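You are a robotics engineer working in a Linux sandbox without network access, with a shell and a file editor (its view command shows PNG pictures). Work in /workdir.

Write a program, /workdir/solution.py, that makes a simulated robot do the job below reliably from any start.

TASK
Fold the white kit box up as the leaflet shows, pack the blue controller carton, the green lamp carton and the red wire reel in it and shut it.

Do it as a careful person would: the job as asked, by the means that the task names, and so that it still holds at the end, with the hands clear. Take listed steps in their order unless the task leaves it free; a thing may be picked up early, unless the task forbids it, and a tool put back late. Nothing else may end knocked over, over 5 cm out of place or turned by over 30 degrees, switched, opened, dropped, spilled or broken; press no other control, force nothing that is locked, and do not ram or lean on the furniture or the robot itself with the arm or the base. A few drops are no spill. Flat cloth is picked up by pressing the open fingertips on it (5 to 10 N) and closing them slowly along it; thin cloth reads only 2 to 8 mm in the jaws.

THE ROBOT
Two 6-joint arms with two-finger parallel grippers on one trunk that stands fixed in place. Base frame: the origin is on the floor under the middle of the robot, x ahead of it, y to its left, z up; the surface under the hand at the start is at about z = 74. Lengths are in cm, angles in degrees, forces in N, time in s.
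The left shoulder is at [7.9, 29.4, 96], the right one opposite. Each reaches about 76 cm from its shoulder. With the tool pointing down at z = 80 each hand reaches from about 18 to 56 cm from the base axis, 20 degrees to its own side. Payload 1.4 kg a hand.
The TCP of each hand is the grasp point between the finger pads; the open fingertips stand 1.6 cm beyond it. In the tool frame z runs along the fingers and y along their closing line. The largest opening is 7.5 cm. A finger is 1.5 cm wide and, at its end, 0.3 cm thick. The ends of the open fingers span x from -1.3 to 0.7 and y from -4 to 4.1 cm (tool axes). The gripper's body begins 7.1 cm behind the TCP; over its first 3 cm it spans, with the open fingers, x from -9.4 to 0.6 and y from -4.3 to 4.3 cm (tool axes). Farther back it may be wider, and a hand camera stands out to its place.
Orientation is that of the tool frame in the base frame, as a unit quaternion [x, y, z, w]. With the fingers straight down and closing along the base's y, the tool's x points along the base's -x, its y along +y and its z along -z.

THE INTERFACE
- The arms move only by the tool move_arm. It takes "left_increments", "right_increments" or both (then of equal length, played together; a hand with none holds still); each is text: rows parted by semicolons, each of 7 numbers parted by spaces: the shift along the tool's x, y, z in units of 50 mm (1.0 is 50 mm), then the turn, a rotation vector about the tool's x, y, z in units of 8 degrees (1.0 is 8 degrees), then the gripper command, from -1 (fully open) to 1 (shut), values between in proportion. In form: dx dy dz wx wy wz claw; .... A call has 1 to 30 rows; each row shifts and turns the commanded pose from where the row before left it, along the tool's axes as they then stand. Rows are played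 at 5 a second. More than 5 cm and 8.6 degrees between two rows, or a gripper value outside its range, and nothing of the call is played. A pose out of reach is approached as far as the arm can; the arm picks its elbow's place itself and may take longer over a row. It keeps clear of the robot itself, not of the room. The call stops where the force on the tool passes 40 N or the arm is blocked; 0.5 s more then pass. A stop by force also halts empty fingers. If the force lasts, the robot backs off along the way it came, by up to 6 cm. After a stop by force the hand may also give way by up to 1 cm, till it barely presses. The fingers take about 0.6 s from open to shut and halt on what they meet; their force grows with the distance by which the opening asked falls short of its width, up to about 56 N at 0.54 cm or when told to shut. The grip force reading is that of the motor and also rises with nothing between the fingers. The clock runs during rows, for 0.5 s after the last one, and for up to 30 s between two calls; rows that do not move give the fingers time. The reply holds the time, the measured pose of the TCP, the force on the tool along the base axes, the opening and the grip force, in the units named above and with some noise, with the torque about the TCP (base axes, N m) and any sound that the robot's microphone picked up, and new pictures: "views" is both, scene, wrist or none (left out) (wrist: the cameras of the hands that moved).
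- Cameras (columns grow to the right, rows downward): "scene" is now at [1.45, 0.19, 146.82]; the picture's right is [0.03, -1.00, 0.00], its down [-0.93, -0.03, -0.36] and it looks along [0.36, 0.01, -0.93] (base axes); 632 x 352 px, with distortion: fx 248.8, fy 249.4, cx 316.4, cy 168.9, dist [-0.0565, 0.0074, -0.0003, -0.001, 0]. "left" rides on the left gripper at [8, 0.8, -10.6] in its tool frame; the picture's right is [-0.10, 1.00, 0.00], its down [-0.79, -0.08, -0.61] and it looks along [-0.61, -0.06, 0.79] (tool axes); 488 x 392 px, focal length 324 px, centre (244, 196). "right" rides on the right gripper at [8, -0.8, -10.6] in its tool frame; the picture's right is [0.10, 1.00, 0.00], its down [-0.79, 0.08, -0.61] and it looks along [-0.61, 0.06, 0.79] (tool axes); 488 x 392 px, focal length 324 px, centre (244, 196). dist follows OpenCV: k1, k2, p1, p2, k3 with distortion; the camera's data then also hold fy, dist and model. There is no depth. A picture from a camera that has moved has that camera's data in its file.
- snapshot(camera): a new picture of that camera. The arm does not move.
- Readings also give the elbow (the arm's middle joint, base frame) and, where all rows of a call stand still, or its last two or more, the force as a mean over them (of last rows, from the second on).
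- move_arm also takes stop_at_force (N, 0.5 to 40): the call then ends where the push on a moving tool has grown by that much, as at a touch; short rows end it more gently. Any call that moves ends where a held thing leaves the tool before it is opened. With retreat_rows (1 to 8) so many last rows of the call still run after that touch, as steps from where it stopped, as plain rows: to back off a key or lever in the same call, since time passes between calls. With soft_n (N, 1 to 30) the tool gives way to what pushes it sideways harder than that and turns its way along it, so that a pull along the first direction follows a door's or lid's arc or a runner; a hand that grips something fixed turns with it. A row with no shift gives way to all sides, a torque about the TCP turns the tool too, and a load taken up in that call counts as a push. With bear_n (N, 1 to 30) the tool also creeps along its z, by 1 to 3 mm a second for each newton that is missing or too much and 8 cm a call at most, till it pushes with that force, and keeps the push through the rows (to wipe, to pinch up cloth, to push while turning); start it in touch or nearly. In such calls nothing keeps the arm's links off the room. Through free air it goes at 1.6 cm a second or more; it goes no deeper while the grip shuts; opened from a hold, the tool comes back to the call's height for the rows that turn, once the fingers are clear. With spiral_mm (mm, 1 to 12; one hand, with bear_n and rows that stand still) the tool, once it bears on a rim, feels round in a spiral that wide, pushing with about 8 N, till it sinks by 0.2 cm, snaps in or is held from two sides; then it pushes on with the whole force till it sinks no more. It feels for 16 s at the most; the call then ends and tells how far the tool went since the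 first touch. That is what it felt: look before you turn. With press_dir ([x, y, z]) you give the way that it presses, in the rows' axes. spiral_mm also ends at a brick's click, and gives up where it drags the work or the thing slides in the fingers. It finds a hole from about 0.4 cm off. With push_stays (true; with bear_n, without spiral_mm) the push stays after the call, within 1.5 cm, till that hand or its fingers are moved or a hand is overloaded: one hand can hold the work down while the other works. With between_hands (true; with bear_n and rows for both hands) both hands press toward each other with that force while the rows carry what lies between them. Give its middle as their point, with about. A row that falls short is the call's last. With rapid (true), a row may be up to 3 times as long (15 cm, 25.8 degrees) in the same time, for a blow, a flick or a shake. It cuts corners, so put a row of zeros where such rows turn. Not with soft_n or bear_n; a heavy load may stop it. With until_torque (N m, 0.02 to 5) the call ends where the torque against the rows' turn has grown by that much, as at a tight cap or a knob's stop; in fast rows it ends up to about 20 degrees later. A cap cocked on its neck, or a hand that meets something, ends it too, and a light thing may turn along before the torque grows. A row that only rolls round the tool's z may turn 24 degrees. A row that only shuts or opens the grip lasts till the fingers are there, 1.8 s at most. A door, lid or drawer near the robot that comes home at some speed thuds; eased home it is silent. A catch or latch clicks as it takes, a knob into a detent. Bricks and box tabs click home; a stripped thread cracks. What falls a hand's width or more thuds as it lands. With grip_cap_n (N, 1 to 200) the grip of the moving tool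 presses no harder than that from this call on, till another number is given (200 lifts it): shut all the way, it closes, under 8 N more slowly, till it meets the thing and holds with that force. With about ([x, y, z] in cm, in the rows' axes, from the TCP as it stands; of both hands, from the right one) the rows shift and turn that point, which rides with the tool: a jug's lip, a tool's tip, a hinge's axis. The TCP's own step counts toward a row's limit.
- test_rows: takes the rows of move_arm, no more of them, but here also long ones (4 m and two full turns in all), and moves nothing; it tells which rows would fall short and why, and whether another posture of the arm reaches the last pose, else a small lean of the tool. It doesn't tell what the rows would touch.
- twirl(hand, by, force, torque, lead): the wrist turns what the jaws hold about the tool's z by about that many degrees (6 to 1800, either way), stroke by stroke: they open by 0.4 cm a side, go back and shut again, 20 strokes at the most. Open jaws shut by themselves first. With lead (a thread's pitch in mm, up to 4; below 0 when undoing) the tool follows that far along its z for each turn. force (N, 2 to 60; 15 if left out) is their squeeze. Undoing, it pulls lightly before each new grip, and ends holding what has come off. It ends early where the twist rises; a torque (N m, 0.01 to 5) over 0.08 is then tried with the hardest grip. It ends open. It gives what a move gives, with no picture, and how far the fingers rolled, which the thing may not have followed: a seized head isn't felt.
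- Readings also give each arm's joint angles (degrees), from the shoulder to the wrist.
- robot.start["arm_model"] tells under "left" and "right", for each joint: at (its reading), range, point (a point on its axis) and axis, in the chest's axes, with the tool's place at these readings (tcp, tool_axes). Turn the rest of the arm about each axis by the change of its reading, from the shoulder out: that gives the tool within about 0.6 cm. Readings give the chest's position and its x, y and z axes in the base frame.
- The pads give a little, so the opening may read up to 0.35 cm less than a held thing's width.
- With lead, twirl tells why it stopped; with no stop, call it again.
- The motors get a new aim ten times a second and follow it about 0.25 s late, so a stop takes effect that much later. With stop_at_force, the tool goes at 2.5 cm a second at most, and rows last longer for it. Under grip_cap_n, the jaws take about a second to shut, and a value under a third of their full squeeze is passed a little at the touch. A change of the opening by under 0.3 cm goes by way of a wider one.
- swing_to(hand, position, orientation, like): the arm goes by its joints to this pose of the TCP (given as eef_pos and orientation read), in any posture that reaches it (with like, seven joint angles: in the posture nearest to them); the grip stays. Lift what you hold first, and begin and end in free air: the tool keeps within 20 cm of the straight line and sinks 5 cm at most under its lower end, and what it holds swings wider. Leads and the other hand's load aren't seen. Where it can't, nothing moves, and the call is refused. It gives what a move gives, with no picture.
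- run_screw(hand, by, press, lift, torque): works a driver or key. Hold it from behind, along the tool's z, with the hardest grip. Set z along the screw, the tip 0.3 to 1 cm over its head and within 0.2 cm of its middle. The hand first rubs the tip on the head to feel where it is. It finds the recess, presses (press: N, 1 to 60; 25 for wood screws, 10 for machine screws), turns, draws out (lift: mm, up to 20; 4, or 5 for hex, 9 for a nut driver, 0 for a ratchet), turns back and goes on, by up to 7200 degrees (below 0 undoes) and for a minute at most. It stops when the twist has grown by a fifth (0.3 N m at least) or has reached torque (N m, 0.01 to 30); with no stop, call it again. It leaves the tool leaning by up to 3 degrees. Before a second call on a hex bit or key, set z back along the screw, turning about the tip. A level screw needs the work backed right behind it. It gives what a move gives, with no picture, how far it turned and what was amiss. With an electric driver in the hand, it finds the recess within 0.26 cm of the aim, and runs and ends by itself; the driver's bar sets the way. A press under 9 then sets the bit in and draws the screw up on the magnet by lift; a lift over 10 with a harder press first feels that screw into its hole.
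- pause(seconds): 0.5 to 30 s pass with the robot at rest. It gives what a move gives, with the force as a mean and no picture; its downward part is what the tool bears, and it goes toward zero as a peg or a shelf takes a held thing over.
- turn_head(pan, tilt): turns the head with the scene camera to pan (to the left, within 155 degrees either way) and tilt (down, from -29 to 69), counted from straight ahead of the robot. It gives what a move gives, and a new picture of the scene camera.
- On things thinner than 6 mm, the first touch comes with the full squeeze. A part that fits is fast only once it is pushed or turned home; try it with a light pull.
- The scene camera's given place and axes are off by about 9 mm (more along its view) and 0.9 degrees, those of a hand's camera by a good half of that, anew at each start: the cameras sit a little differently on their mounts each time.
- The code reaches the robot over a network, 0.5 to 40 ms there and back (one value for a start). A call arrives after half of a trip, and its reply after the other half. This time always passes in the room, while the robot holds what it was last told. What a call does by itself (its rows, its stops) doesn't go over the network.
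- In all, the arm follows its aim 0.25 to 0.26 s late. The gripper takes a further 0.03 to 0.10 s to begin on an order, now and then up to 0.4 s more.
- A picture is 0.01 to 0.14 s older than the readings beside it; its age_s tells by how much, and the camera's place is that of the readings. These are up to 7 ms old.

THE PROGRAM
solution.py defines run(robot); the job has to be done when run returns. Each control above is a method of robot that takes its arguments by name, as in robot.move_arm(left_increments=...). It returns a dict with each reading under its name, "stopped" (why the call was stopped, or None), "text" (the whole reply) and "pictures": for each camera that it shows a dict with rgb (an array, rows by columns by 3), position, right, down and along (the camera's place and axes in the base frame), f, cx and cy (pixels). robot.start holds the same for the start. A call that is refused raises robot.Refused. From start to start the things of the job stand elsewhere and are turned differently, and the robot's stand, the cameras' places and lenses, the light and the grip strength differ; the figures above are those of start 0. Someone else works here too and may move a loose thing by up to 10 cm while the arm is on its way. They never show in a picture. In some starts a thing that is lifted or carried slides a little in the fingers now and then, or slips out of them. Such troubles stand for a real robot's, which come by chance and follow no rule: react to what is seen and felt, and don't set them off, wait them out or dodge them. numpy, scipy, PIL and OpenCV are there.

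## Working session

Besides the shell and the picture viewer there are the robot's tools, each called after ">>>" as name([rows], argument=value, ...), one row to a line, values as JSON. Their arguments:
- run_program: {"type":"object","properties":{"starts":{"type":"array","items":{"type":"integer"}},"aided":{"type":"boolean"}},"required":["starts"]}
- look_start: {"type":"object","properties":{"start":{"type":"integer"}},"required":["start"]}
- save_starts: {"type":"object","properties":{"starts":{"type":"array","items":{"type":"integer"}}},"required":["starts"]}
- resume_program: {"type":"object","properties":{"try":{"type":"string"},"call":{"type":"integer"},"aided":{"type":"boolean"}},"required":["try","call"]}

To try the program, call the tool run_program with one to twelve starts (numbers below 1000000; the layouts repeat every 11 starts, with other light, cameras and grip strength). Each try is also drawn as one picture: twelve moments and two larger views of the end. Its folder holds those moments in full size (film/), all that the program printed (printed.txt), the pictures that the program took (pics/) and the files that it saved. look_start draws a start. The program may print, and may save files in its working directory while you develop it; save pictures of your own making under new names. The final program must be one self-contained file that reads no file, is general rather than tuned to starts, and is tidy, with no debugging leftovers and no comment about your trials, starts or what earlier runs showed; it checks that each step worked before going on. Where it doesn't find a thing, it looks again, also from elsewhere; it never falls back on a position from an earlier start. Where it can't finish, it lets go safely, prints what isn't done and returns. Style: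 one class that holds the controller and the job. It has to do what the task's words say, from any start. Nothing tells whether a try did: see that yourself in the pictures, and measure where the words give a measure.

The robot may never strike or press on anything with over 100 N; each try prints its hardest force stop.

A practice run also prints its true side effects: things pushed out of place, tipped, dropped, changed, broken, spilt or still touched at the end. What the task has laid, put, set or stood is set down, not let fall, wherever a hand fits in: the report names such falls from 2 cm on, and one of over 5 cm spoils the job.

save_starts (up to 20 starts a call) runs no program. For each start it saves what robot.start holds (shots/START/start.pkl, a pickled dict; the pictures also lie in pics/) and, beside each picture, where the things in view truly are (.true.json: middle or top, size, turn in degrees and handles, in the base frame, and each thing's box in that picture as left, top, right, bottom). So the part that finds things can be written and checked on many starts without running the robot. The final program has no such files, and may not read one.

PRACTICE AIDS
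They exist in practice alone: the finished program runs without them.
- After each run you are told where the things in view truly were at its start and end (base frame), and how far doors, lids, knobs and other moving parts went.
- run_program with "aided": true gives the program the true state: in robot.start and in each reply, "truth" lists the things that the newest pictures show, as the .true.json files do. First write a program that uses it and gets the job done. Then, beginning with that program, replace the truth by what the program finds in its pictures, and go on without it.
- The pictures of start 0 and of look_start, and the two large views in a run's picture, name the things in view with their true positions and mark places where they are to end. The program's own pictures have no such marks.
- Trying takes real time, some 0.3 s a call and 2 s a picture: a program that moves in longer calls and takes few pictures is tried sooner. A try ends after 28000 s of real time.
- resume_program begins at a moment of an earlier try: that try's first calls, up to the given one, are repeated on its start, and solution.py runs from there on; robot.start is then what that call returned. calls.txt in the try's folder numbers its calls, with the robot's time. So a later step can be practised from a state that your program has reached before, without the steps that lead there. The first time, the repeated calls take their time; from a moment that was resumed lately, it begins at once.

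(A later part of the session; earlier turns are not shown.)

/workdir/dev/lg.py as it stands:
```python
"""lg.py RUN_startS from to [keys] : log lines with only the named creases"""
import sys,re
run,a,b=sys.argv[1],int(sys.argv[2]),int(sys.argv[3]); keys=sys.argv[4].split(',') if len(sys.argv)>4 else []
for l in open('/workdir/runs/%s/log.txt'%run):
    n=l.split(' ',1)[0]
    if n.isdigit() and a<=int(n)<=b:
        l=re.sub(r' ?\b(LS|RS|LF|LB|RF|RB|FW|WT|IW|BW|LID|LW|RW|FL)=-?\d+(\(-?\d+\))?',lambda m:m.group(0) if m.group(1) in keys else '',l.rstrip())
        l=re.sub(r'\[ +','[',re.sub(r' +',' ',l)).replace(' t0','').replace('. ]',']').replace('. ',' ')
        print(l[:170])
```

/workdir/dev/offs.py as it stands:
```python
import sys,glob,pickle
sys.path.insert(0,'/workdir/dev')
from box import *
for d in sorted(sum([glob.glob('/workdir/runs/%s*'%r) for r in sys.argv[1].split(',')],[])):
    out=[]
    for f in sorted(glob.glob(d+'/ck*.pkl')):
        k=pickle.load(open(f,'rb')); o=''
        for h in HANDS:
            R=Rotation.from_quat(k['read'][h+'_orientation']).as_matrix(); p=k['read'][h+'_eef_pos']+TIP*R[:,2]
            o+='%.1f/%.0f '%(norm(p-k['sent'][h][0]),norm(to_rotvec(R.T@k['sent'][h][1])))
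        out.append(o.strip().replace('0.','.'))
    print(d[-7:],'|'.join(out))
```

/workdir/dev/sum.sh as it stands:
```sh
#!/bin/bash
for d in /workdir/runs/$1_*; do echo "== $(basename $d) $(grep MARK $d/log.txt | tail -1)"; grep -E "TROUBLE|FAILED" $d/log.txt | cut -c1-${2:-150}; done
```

```bash
cd /workdir && dev/sum.sh 084 170; python3 dev/offs.py 084 | tr -d ' ' | cut -c1-150
```

```text
== 084_start60 922 MARK 13 shut the lid clock 1484.7 real 1331
52 TROUBLE the blank has moved ['calibrate', 'calibrate']
== 084_start61 927 MARK 13 shut the lid clock 1468.0 real 1337
== 084_start62 931 MARK 12 pack the red wire reel clock 1465.4 real 1307
997 TROUBLE the right hand is held back ['shut_lid', 'press_lid', 'steer']
1031 TROUBLE the right hand is held back ['shut_lid', 'swing_lid', 'steer']
1063 TROUBLE the right hand is held back ['shut_lid', 'swing_lid', 'steer']
1096 TROUBLE the right hand is held back ['shut_lid', 'swing_lid', 'steer']
1129 TROUBLE the right hand is held back ['shut_lid', 'swing_lid', 'steer']
1163 TROUBLE the right hand is held back ['shut_lid', 'swing_lid', 'steer']
1196 TROUBLE the right hand is held back ['shut_lid', 'swing_lid', 'steer']
1204 FAILED Trouble('the right hand is held back') [('logged', 56), ('shut_lid', 1794), ('swing_lid', 1742), ('steer', 1318)]
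== 084_start63 1042 MARK 13 shut the lid clock 1645.1 real 1496
877 TROUBLE the blue controller carton is not between the fingers ['pack', 'pick']
== 084_start64 900 MARK 13 shut the lid clock 1426.5 real 1289
== 084_start65 996 MARK 13 shut the lid clock 1526.1 real 1396
== 084_start66 923 MARK 13 shut the lid clock 1457.4 real 1333
== 084_start67 1048 MARK 13 shut the lid clock 1597.4 real 1472
883 TROUBLE a hand was stopped on its way: stopped in row 17 (left hand): the held thing left the tool; the commanded pose is now the measured one ['pack', 'travel']
== 084_start68 980 MARK 13 shut the lid clock 1540.7 real 1392
== 084_start69 985 MARK 13 shut the lid clock 1521.5 real 1388
== 084_start70 985 MARK 13 shut the lid clock 1516.4 real 1379
== 084_start71 923 MARK 13 shut the lid clock 1454.4 real 1323
start60.2/1.2/1|.3/1.4/1|.3/1.3/1|.4/0.2/1|.3/1.2/0|.2/1.1/0|.2/1.2/1|.3/1.1/1|.5/1.2/1|.1/1.3/1|.1/1.3/1|.2/0.4/1|.3/1.2/1
start61.3/0.2/1|.4/1.2/1|.3/1.2/1|.3/0.4/1|.5/1.3/1|.3/1.1/1|.5/0.2/1|.3/0.4/1|.4/0.4/1|.2/1.2/1|.2/1.1/1|.2/1.2/0|.5/0.2/1
start62.2/1.2/1|.2/1.6/1|.1/1.3/1|.4/1.4/1|.3/1.3/0|.0/0.1/1|.3/1.4/1|.2/1.2/1|.2/1.2/1|.1/1.1/1|.1/1.1/1|.1/1.3/0
start63.2/0.3/1|.1/1.2/1|.1/1.4/1|.2/0.1/1|.2/1.2/1|.1/1.1/0|.3/1.2/0|.1/1.2/1|.3/1.2/0|.2/0.0/1|.2/1.3/1|.1/0.1/1|.3/1.1/1
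start64.1/0.1/1|.3/1.2/1|.2/1.2/1|.2/1.3/1|.3/1.3/1|.1/1.3/1|.3/1.3/1|.3/1.3/1|.3/1.4/1|.3/1.3/0|.3/1.3/0|.2/1.3/1|.4/1.5/1
start65.3/1.4/0|.1/1.2/1|.2/1.3/1|.2/1.1/1|.1/1.3/1|.2/1.1/0|.5/1.4/1|.3/1.4/1|.4/1.3/1|.1/1.3/0|.2/0.2/1|.1/1.3/1|.4/1.4/0
start66.1/1.2/0|.2/1.4/0|.0/0.4/1|.2/0.4/1|.1/0.4/1|.2/1.0/0|.2/0.2/1|.2/1.2/1|.4/1.2/1|.1/1.2/1|.1/1.2/0|.1/0.4/1|.2/0.3/1
start67.1/0.3/1|.5/0.4/1|.3/1.3/1|.4/1.2/1|.5/1.4/0|.1/1.1/1|.2/1.2/1|.3/1.2/1|.1/1.3/1|.3/0.1/0|.3/0.3/1|.2/0.2/0|.3/1.3/1
start68.2/1.3/1|.1/1.2/1|.2/1.5/1|.2/1.2/1|.3/0.3/1|.1/1.2/1|.2/1.2/0|.2/1.1/1|.3/0.4/1|.2/1.3/0|.2/1.0/1|.1/1.2/0|.3/0.3/1
start69.3/0.4/1|.3/0.6/1|.3/0.4/1|.4/0.3/1|.2/0.4/1|.2/0.2/0|.3/0.4/1|.5/1.5/1|.4/1.5/1|.3/1.6/0|.3/1.3/1|.2/1.5/1|.5/0.7/1
start70.1/0.3/1|.3/1.2/1|.2/1.4/1|.2/1.3/1|.2/1.1/1|.1/1.2/1|.3/1.1/1|.3/1.2/1|.3/1.2/1|.1/1.2/1|.3/0.2/1|.3/1.3/1|.3/1.1/1
start71.1/1.2/0|.2/1.2/1|.4/1.2/1|.1/0.2/1|.4/1.2/0|.1/0.1/0|.2/1.3/1|.3/1.3/1|.3/1.2/1|.2/0.1/1|.2/0.3/1|.2/0.1/1|.2/1.4/0
```

```bash
cd /workdir; python3 dev/lg.py 084_start62 932 1034 BW,LID,FL,LW,RW,LS,RS | grep -v hardest | grep -vE "back_off" | sed -E 's/^([0-9]+) [a-z_]+\//\1 /; s/ w[0-9.]+//g' | cut -c1-150
```

```text
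932 look 0.83 box [35.3 1.9 -180.4] err [0 0.5 0.6] FL=64(59) RS=89 RW=96 LS=95(90) LW=97(91)
933 look 0.84 box [35.3 1.9 -180.4] err [0 0.5 0.6] FL=64(59) RS=88 RW=95 LS=95(90) LW=97(91)
934 travel l[-3.2 0.9 8.9] F[3 -1 0] LS=90 RS=89 LW=91 RW=95 FL=59 B35.3,1.4,179
937 look l 0.70 box [35.4 1.9 -180.7] err [0.1 0.5 0.3] FL=64(59) RS=88 RW=95 LS=94(90) LW=97(91)
938 settle l[-3.4 1.7 3.5] F[2 -1 1] LS=90 RS=89 LW=91 RW=95 FL=59 B35.3,1.4,179
939 settle l[-3.3 2 3.3] F[2 -1 0] LS=90 RS=89 LW=91 RW=95 FL=59 B35.3,1.4,179
940 press l[-3.3 2 2.5] F[-1 0 1] LS=90 RS=89 LW=91 RW=95 FL=59 B35.3,1.4,179
941 press l[-3 1.9 1.8] F[-2 -3 16] LS=90 RS=89 LW=91 RW=95 FL=59 B35.3,1.4,179
942 travel r[7.4 18.4 6.5] F[0 0 2] LS=90 RS=89 LW=91 RW=95 FL=59 B35.3,1.4,179
943 settle r[7.4 18.4 5.4] F[0 0 2] LS=90 RS=89 LW=91 RW=95 FL=59 B35.3,1.4,179
944 settle r[7.5 18.1 5.1] F[0 1 0] LS=90 RS=89 LW=91 RW=95 FL=59 B35.3,1.4,179
945 lift_lid r[8 18.3 1.8] F[0 0 2] LS=90 RS=89 LW=91 RW=95 FL=59 B35.3,1.4,179
946 grip r[8 18.2 1.7] F[0 0 0] LS=90 RS=89 LW=91 RW=97 FL=59 B35.3,1.4,179
947 lift_lid r[7.5 10.8 10.6] F[2 2 -8] LS=90 RS=89 BW=61 LID=-4 LW=91 RW=97 FL=59 B35.3,1.3,-180 t1
948 lift_lid l[-3.1 2 1.9] F[-3 -2 15] r[7.5 10.8 10.6] F[1 2 -8] LS=90 RS=89 BW=61 LID=-4 LW=91 RW=97 FL=59 B35.3,1.3,-180 t1
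949 lift_lid r[7.7 16.3 6.7] F[0 -1 3] LS=90 RS=89 BW=24 LID=6 LW=91 RW=97 FL=59 B35.3,1.3,-180
950 grip r[7.8 16.4 6.6] F[0 0 1] LS=90 RS=89 BW=23 LW=91 RW=95 FL=59 B35.3,1.3,-180
951 lift_lid LS=90 RS=89 BW=23 LW=91 RW=95 FL=59 B35.3,1.3,-180
954 look r 0.66 box [35.4 1.7 -179.5] err [0.1 0.4 0.5] BW=22 FL=63(59) RS=89 RW=96 LS=95(90) LW=97(91)
955 lift_off l[-2.9 1.8 2.7] F[-2 1 -1] LS=90 RS=89 BW=23 LW=91 RW=95 FL=59 B35.3,1.3,-180
956 lift_off l[-3.3 0.9 8.2] F[1 1 -1] LS=90 RS=89 BW=23 LW=91 RW=95 FL=59 B35.3,1.3,-180
957 travel LS=90 RS=89 BW=23 LW=91 RW=95 FL=59 B35.3,1.3,-180
958 travel l[0.1 -7.4 11.3] F[0 0 2] LS=90 RS=89 BW=23 LW=91 RW=95 FL=59 B35.3,1.3,-180
961 look l 0.80 box [35.4 1.7 -179.6] err [0.1 0.4 0.4] BW=23 FL=62(59) RS=89 RW=96 LS=95(90) LW=97(91)
962 settle l[0.2 -6.4 6.7] F[0 0 1] LS=90 RS=89 BW=23 LW=91 RW=95 FL=59 B35.3,1.3,-180
963 settle l[0.1 -6.3 6.6] F[3 -1 1] LS=90 RS=89 BW=23 LW=91 RW=95 FL=59 B35.3,1.3,-180
964 press l[0 -6.3 5.6] F[0 -1 1] LS=90 RS=89 BW=23 LW=91 RW=95 FL=59 B35.3,1.3,-180
965 press l[0.2 -6.4 5.1] F[-3 -3 22] LS=90 RS=89 BW=23 LW=91 RW=95 FL=59 B35.3,1.3,-180
966 press l[0.3 -6.4 5.1] F[-1 -3 23] LS=90 RS=89 BW=23 LW=91 RW=95 FL=59 B35.3,1.2,-180
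967 press l[0.3 -6.5 5] F[0 -3 26] LS=90 RS=89 BW=23 LW=91 RW=95 FL=59 B35.3,1.2,-180
968 hold l[0.4 -6.4 4.9] F[-1 -7 28] LS=90 RS=89 BW=23 LW=91 RW=95 FL=59 B35.3,1.2,-180
969 travel r[0.1 30.2 12.1] F[0 0 2] LS=90 RS=89 BW=23 LW=91 RW=95 FL=59 B35.3,1.2,-180
970 swing_lid r[0.5 21.2 1.8] F[-2 1 -2] LS=90 RS=89 BW=23 LW=91 RW=95 FL=59 B35.3,1.2,-180
971 swing_lid r[-0.1 16.8 8.7] F[0 0 0] LS=90 RS=89 BW=55 LID=7 LW=91 RW=95 FL=59 B35.3,1.2,-180
972 steer r[0.1 13.9 9.2] F[1 1 -1] LS=90 RS=89 BW=66 LID=7 LW=91 RW=95 FL=59 B35.3,1.2,-180
973 steer r[0.1 11.6 9.8] F[0 2 -1] LS=90 RS=89 BW=77 LID=7 LW=91 RW=95 FL=59 B35.3,1.2,-180
974 steer r[0.3 9.3 10.1] F[0 2 -1] LS=90 RS=89 BW=87 LID=7 LW=91 RW=95 FL=59 B35.3,1.2,-180
975 steer r[0 8 10.4] F[3 2 0] LS=90 RS=89 BW=90 LID=10 LW=91 RW=95 FL=59 B35.3,1.2,-180
976 steer r[-0 6.5 10] F[4 1 2] LS=90 RS=89 BW=90 LID=21 LW=91 RW=95 FL=59 B35.3,1.2,-180
977 steer r[-0.2 5.3 8.9] F[3 2 2] LS=90 RS=89 BW=90 LID=32 LW=91 RW=95 FL=59 B35.3,1.2,-180
978 steer r[-0.1 5 7.8] F[0 2 4] LS=90 RS=89 BW=90 LID=39 LW=91 RW=95 FL=59 B35.3,1.2,-180
979 steer r[-0.1 4.2 7.1] F[-1 1 2] LS=90 RS=89 BW=90 LID=48 LW=91 RW=95 FL=59 B35.3,1.1,-180
980 steer r[-0 4.1 6.8] F[-2 2 5] LS=90 RS=89 BW=90 LID=50 LW=91 RW=95 FL=59 B35.3,1.1,-180
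981 tuck l[-0.1 -11 12.7] F[-1 0 -2] LS=90 RS=89 BW=90 LID=51 LW=91 RW=95 FL=59 B35.3,1.2,-180
982 settle l[0.5 -6.5 13.2] F[1 -1 0] LS=90 RS=89 BW=90 LID=51 LW=91 RW=95 FL=59 B35.3,1.2,-180
983 settle l[-0.1 -6.5 13] F[2 -1 0] LS=90 RS=89 BW=90 LID=51 LW=91 RW=95 FL=59 B35.3,1.2,-180
984 steer l[-0.2 -6.6 11.3] F[0 0 1] r[-0.1 3.6 6.4] F[3 2 3] LS=90 RS=89 BW=90 LID=55 LW=91 RW=95 FL=59 B35.3,1.7,-180
985 steer l[-0.2 -6.5 10.4] F[0 -2 3] r[-0.2 3.9 6.2] F[0 0 2] LS=90 RS=89 BW=90 LID=57 LW=91 RW=95 FL=67 B35.3,1.7,-180
986 steer l[-0.1 -5.9 9.6] F[0 -2 2] r[0 3.9 6] F[-3 1 0] LS=90 RS=89 BW=89 LID=59 LW=91 RW=95 FL=85 B35.3,1.7,-180
987 steer l[-0 -5.3 9.1] F[0 -2 3] r[0.1 3.7 6.3] F[-2 1 -2] LS=90 RS=89 BW=86 LID=63 LW=91 RW=95 FL=91 B35.2,1.6,-180
988 steer l[-0.1 -4.8 8.8] F[0 -3 2] r[0.2 3.6 6.3] F[1 3 -2] LS=90 RS=89 BW=87 LID=63 LW=91 RW=95 FL=106 B35.2,1.6,-180
989 steer l[-0 -4.6 8.1] F[0 -3 2] r[-0.1 3.2 6.7] F[2 4 2] LS=90 RS=89 BW=89 LID=59 LW=91 RW=95 FL=116 B35.4,1.8,-179
990 steer l[-0.1 -4.7 7.9] F[3 -4 1] r[-0.1 3.2 6.5] F[-1 3 4] LS=90 RS=89 BW=89 LID=59 LW=91 RW=95 FL=117 B35.4,1.8,-179
991 steer l[0 -5 7.4] F[0 -2 1] r[-0.1 2.9 6.3] F[2 5 5] LS=90 RS=89 BW=90 LID=61 LW=91 RW=95 FL=118 B35.3,1.9,-179
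992 steer l[0.1 -5.1 6.5] F[1 -2 2] r[-0.1 2.8 6] F[2 4 2] LS=90 RS=89 BW=90 LID=67 LW=91 RW=95 FL=118 B35.3,1.9,-179
993 steer l[-0.1 -5 6.4] F[1 -2 -1] r[-0.1 2.2 5.8] F[2 6 4] LS=90 RS=89 BW=90 LID=69 LW=91 RW=95 FL=131 B35.4,2.4,-180
994 steer l[-0.1 -5 6.3] F[0 -2 -1] r[-0.2 2.4 5.7] F[-2 0 4] LS=90 RS=89 BW=88 LID=72 LW=91 RW=95 FL=128 B35.4,2.4,-180
995 tuck l[-0.1 -14.1 10.8] F[1 1 -1] r[-0.2 2.9 6] F[1 1 3] LS=90 RS=89 BW=86 LID=74 LW=91 RW=95 FL=91 B35.4,2.3,-180
996 steer r[-0.1 3 5.7] F[-5 4 19] LS=90 RS=89 BW=86 LID=75 LW=91 RW=95 FL=91 B35.4,2.3,-180
997 steer r[0.3 2.1 5.6] F[-3 8 26] LS=90 RS=89 BW=90 LID=70 LW=91 RW=95 FL=97 B35.2,3.0,-180
997 TROUBLE the right hand is held back ['shut_lid', 'press_lid', 'steer']
997 <lambda> r[0.3 2.1 5.6] F[-3 8 26] LS=90 RS=89 BW=90 LID=70 LW=91 RW=95 FL=97 B35.2,3.0,-180
1004 travel LS=90 RS=89 BW=70 LID=52 LW=91 RW=95 FL=71 B35.3,3.2,-179
1005 travel LS=90 RS=89 BW=50 LID=42 LW=91 RW=95 FL=71 B35.3,3.2,-179
1007 look 0.79 box [35.3 3.6 -179.1] err [0 0.4 -0.1] BW=53(50) LID=38(42) FL=62(71) RS=89 RW=96 LS=95(90) LW=97(91)
1008 look 0.81 box [35.3 3.6 -179] err [0 0.4 -0] BW=53(50) LID=38(42) FL=63(71) RS=88 RW=96 LS=95(90) LW=97(91)
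1009 travel l[-0 -7.7 11.2] F[0 1 0] LS=90 RS=89 BW=50 LID=42 LW=91 RW=95 FL=71 B35.3,3.2,-179
1012 look l 0.71 box [35.4 3.6 -179.1] err [0.1 0.4 -0.1] BW=52 LID=40 FL=63(71) RS=88 RW=96 LS=95(90) LW=97(91)
1013 settle l[-0.1 -6.4 6.8] F[-1 -1 1] LS=90 RS=89 BW=50 LID=42 LW=91 RW=95 FL=71 B35.3,3.2,-179
1014 settle l[0 -6.3 6.6] F[0 0 1] LS=90 RS=89 BW=50 LID=42 LW=91 RW=95 FL=71 B35.3,3.2,-179
1015 press l[0.1 -6.3 5.5] F[0 -1 1] LS=90 RS=89 BW=50 LID=42 LW=91 RW=95 FL=71 B35.3,3.2,-179
1016 press l[0.2 -6.4 5.1] F[-1 -4 22] LS=90 RS=89 BW=50 LID=42 LW=91 RW=95 FL=71 B35.3,3.2,-179
1017 press l[0.4 -6.4 5] F[-2 -4 23] LS=90 RS=89 BW=50 LID=42 LW=91 RW=95 FL=71 B35.3,3.2,-179
1018 press l[0.5 -6.4 4.9] F[-1 -4 26] LS=90 RS=89 BW=50 LID=42 LW=91 RW=95 FL=71 B35.3,3.2,-179
1019 hold l[0.3 -6.2 5] F[-2 -9 26] LS=90 RS=89 BW=50 LID=42 LW=91 RW=95 FL=71 B35.3,3.1,-179
1020 travel r[0.1 30.3 12.2] F[0 -1 1] LS=90 RS=89 BW=50 LID=42 LW=91 RW=95 FL=71 B35.3,3.1,-179
1021 swing_lid r[0.3 21.5 1.7] F[-2 0 -2] LS=90 RS=89 BW=50 LID=42 LW=91 RW=95 FL=71 B35.3,3.1,-179
1022 swing_lid r[-0.1 16.6 8.9] F[0 0 1] LS=90 RS=89 BW=50 LID=42 LW=91 RW=95 FL=71 B35.2,3.1,-179
1023 steer r[0.1 13.8 9.4] F[1 0 -2] LS=90 RS=89 BW=50 LID=42 LW=91 RW=95 FL=71 B35.2,3.1,-179
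1024 steer r[0.1 11.5 10.1] F[-2 2 -3] LS=90 RS=89 BW=55 LID=42 LW=91 RW=95 FL=71 B35.2,3.1,-179
1025 steer r[0 9.3 10.6] F[2 0 0] LS=90 RS=89 BW=62 LID=45 LW=91 RW=95 FL=71 B35.2,3.1,-179
1026 steer r[0 8 10.5] F[3 3 1] LS=90 RS=89 BW=66 LID=47 LW=91 RW=95 FL=71 B35.2,3.1,-179
1027 steer r[0 6.6 10] F[2 1 1] LS=90 RS=89 BW=68 LID=53 LW=91 RW=95 FL=71 B35.2,3.1,-179
1028 steer r[0 5.7 9.1] F[0 3 5] LS=90 RS=89 BW=71 LID=57 LW=90 RW=94 FL=71 B35.2,3.0,-179
1029 steer r[-0 4.6 8.4] F[1 4 10] LS=90 RS=90 BW=77 LID=56 LW=90 RW=93 FL=71 B35.2,3.0,-179
1030 steer r[-0.1 3.6 8.3] F[1 2 14] LS=90 RS=90 BW=87 LID=66 LW=90 RW=93 FL=75 B35.2,3.0,-179
1031 steer r[0 3.4 8.3] F[-1 8 24] LS=90 RS=90 BW=90 LID=61 LW=90 RW=93 FL=80 B35.2,3.0,-179
1031 TROUBLE the right hand is held back ['shut_lid', 'swing_lid', 'steer']
1031 <lambda> r[0 3.4 8.3] F[-1 8 24] LS=90 RS=90 BW=90 LID=61 LW=90 RW=93 FL=80 B35.2,3.0,-179
```

```bash
cd /workdir && cat src/h_lid.py
```

```text
    # ---------------------------------------------------------------- the lid

    def lift_lid(self, hand):
        """Lift the lid by a wing, which breaks the back wall's crease, and let it sink back."""
        hinge, out = self.at(0, 6.65, CARD / 2), self.way(Y)

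        def wing(angle):
            inward = turn(raised(out, angle), -8)  # so that the wing is left leaning in, not out
            p = hinge + self.way(8.2 * X) + 11.5 * raised(out, angle) + inward @ (1.7 * raised(out, angle + 90))
            return p, inward @ tool(out)

        p, R = wing(self.bend['back wall'])
        self.travel({hand: (p - 4.5 * R[:, 2], R, 3.5)}, height=9)
        self.go(hand, (p + self.settle(hand, p - 3.3 * R[:, 2], R), R), stop_at_force=12)
        self.working['back wall'] = 0, 97
        self.grip(hand, 0, 12)
        self.go(hand, *[wing(angle) for angle in np.linspace(self.bend['back wall'], 58, 8)],
                step=1.2, holding=True)
        self.call('pause', seconds=1.5)
        self.bend['back wall'] = 20
        self.go(hand, *[wing(angle) for angle in np.linspace(58, 24, 4)], step=1.2)
        self.grip(hand, 3)
        p, R = wing(24)
        self.go(hand, (p - 4.5 * R[:, 2], R), (self.at(6, 24, 16), tool(out + self.way(X), out, 20)))
        self.look(hand)

    def on_lid(self, angle, push=0.0):
        """The pose and the force of the open hand, one fingertip on the lid that stands at this angle.

        From 144 degrees on, the other fingertip backs the back wall against a push on the flap.
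        """
        out = self.way(Y)
        normal, lean = raised(out, angle + 90), min(44, 188 - angle)
        tip = (self.at(0, 6.65, CARD / 2) + 5.1 * raised(out, min(angle, 90))
               + np.interp(angle, [110, 134, 144, 182], [7.5, 6.2, 6.7, 7.3]) * raised(out, angle) - 0.2 * normal)
        force = (19 / 7 if angle > 90 else 19 / 12) * normal
        force -= max(0, push + force @ out) * out
        return tip + OPEN / 2 * raised(out, -lean), tool(self.way(X), out, lean), force

    def on_flap(self, angle, bend):
        """The pose and the force of a fingertip that keeps the flap bent, clear of the front wall."""
        out = self.way(Y)
        corner = self.at(0, 6.65, 5.25) + 12.25 * raised(out, angle)
        radius, normal = min(3.0, corner[2] - TABLE - 6.4), raised(out, angle + bend + 90)
        p = corner + radius * raised(out, angle + bend) - 0.35 * normal
        return p, tool(self.way(X), -out, 35), 0.3 * max(0, bend - 58) / radius * normal

    def swing_lid(self, hand):
        """Get under the lid, stand the back wall up and bring the lid over the box."""
        hinge, out = self.at(0, 6.65, CARD / 2), self.way(Y)
        R = tool(self.way(X), out, 42)

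        def flank(angle, width=0):
            p = hinge + 17.15 * raised(out, angle) + 4 * R[:, 2] - (0.96 + width / 2) * raised(out, 138)
            return p, R, width

        self.travel({hand: (self.at(0, 30, 12), R, 0)}, height=16, grip_cap_n=200)
        p = flank(18)[0]
        self.go(hand, (p + 5 * out, R), (p, R), step=2)
        self.bend.update({'back wall': 51, 'lid': 50})
        self.go(hand, *[flank(angle) for angle in (30, 40, 50, 58)],
                *[flank(58, width) for width in np.linspace(1, OPEN, 7)], step=1.2)
        self.lead[hand] = np.zeros(3)
        self.follow(hand, *[self.on_lid(angle) for angle in (70, 80, 90, 100, 112, 124, 134)])
        self.steer({hand: self.on_lid(143)}, 0.5, limit=15)

    def tuck(self, hand, pusher):
        """Bend the flap in with one hand, so that it passes inside the front wall as the lid comes down."""
        out = self.way(Y)
        p, R, _ = self.on_flap(148, 15)
        held, axes = self.pose(hand)
        self.go(hand, (held + 0.7 * Z, axes), (self.at(0, -11, 8), R), (self.at(0, -11, 13), R), step=1)
        self.lead[hand] = self.settle(hand, p, R)
        for angle, bend in ((148, 50), (148, 65), (148, 80), (148, 92), (149, 102), (152, 105), (156, 105),
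                            (160, 104), (165, 102)):
            goal = self.on_flap(angle, bend)
            self.steer({hand: goal, pusher: self.on_lid(angle, goal[2] @ out)}, 0.5, limit=15)
        p = self.pose(hand)[0]
        self.move({hand: [(p - 2 * out + 0.5 * Z, R), (self.at(0, -14, 11), R)],
                   pusher: [self.pushing(pusher, *self.on_lid(167))]}, step=1)

    def press_lid(self, hand):
        for angle in (172, 178, 185):
            self.steer({hand: self.on_lid(angle)}, 0.6, limit=17)
        self.call('pause', seconds=3)
        p, R = self.aim(hand)
        self.go(hand, (p + 0.5 * self.way(Y) + 5 * Z, R), step=1)

    def lid_angle(self):
        """The lid's angle from lying open, by a new look; once swung over, it is shut or sprung back."""
        if self.bend['back wall'] > 35:
            view, (x, y, _) = self.view('scene'), self.box
            around = grid(x - 9, x + 12, y - 14, y + 14, TABLE + ITEM_HEIGHT, 0.5)
            blue = resample(view, self.coloured(view, BLUE), around).sum() * 0.5 ** 2
            if blue < 0.55 * np.prod(ITEMS[BLUE]):  # the lid hides the carton
                self.bend.update({'back wall': 88, 'lid': 94, 'flap': 86})
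            else:
                guesses = [{**self.bend, 'back wall': wall, 'lid': lid, 'flap': 62}
                           for wall, lid in ((0, 0), (20, 0), (49, 5), (49, 22), (49, 38), (49, 55))]
                self.bend = max(guesses, key=lambda bend: self.search_box(view, range(-12, 13, 3), bend)[0])
            self.working = {'back wall': (0, 97), 'lid': (0, 100)}
        self.look()
        return self.bend['back wall'] + self.bend['lid']

    def shut_lid(self):
        hand, holder = 'right', 'left'
        angle = self.lid_angle()
        if angle < 160:
            self.station(PACKING, 4)
            if self.bend['back wall'] < 12:
                self.hold(holder, (PLACES[BLUE][0] + 0.8, 2, CARD + ITEM_HEIGHT), 18, 25)
                self.lift_lid(hand)
                self.lift_off(holder)
            if self.bend['back wall'] < 8:
                raise Trouble('the lid has not come up')
            self.hold(holder, (0, -6.3, 5.4), 26, 32, 4 * self.way(Y))
            self.swing_lid(hand)
            self.tuck(holder, hand)
        else:
            p, R, _ = self.on_lid(angle - 5)
            self.travel({hand: (p + 2 * Z, R, OPEN)}, height=12)
        self.press_lid(hand)
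        self.retire(*HANDS)
        self.call('pause', seconds=10)
        if self.lid_angle() < 175:
            raise Trouble('the lid does not stay shut')
Robot plate edge x~16.6 (with margin), top z~83; check is in the READING frame. Fingers (open) must stay x>17, camera x>13. Near items: press-drag outward first.
```

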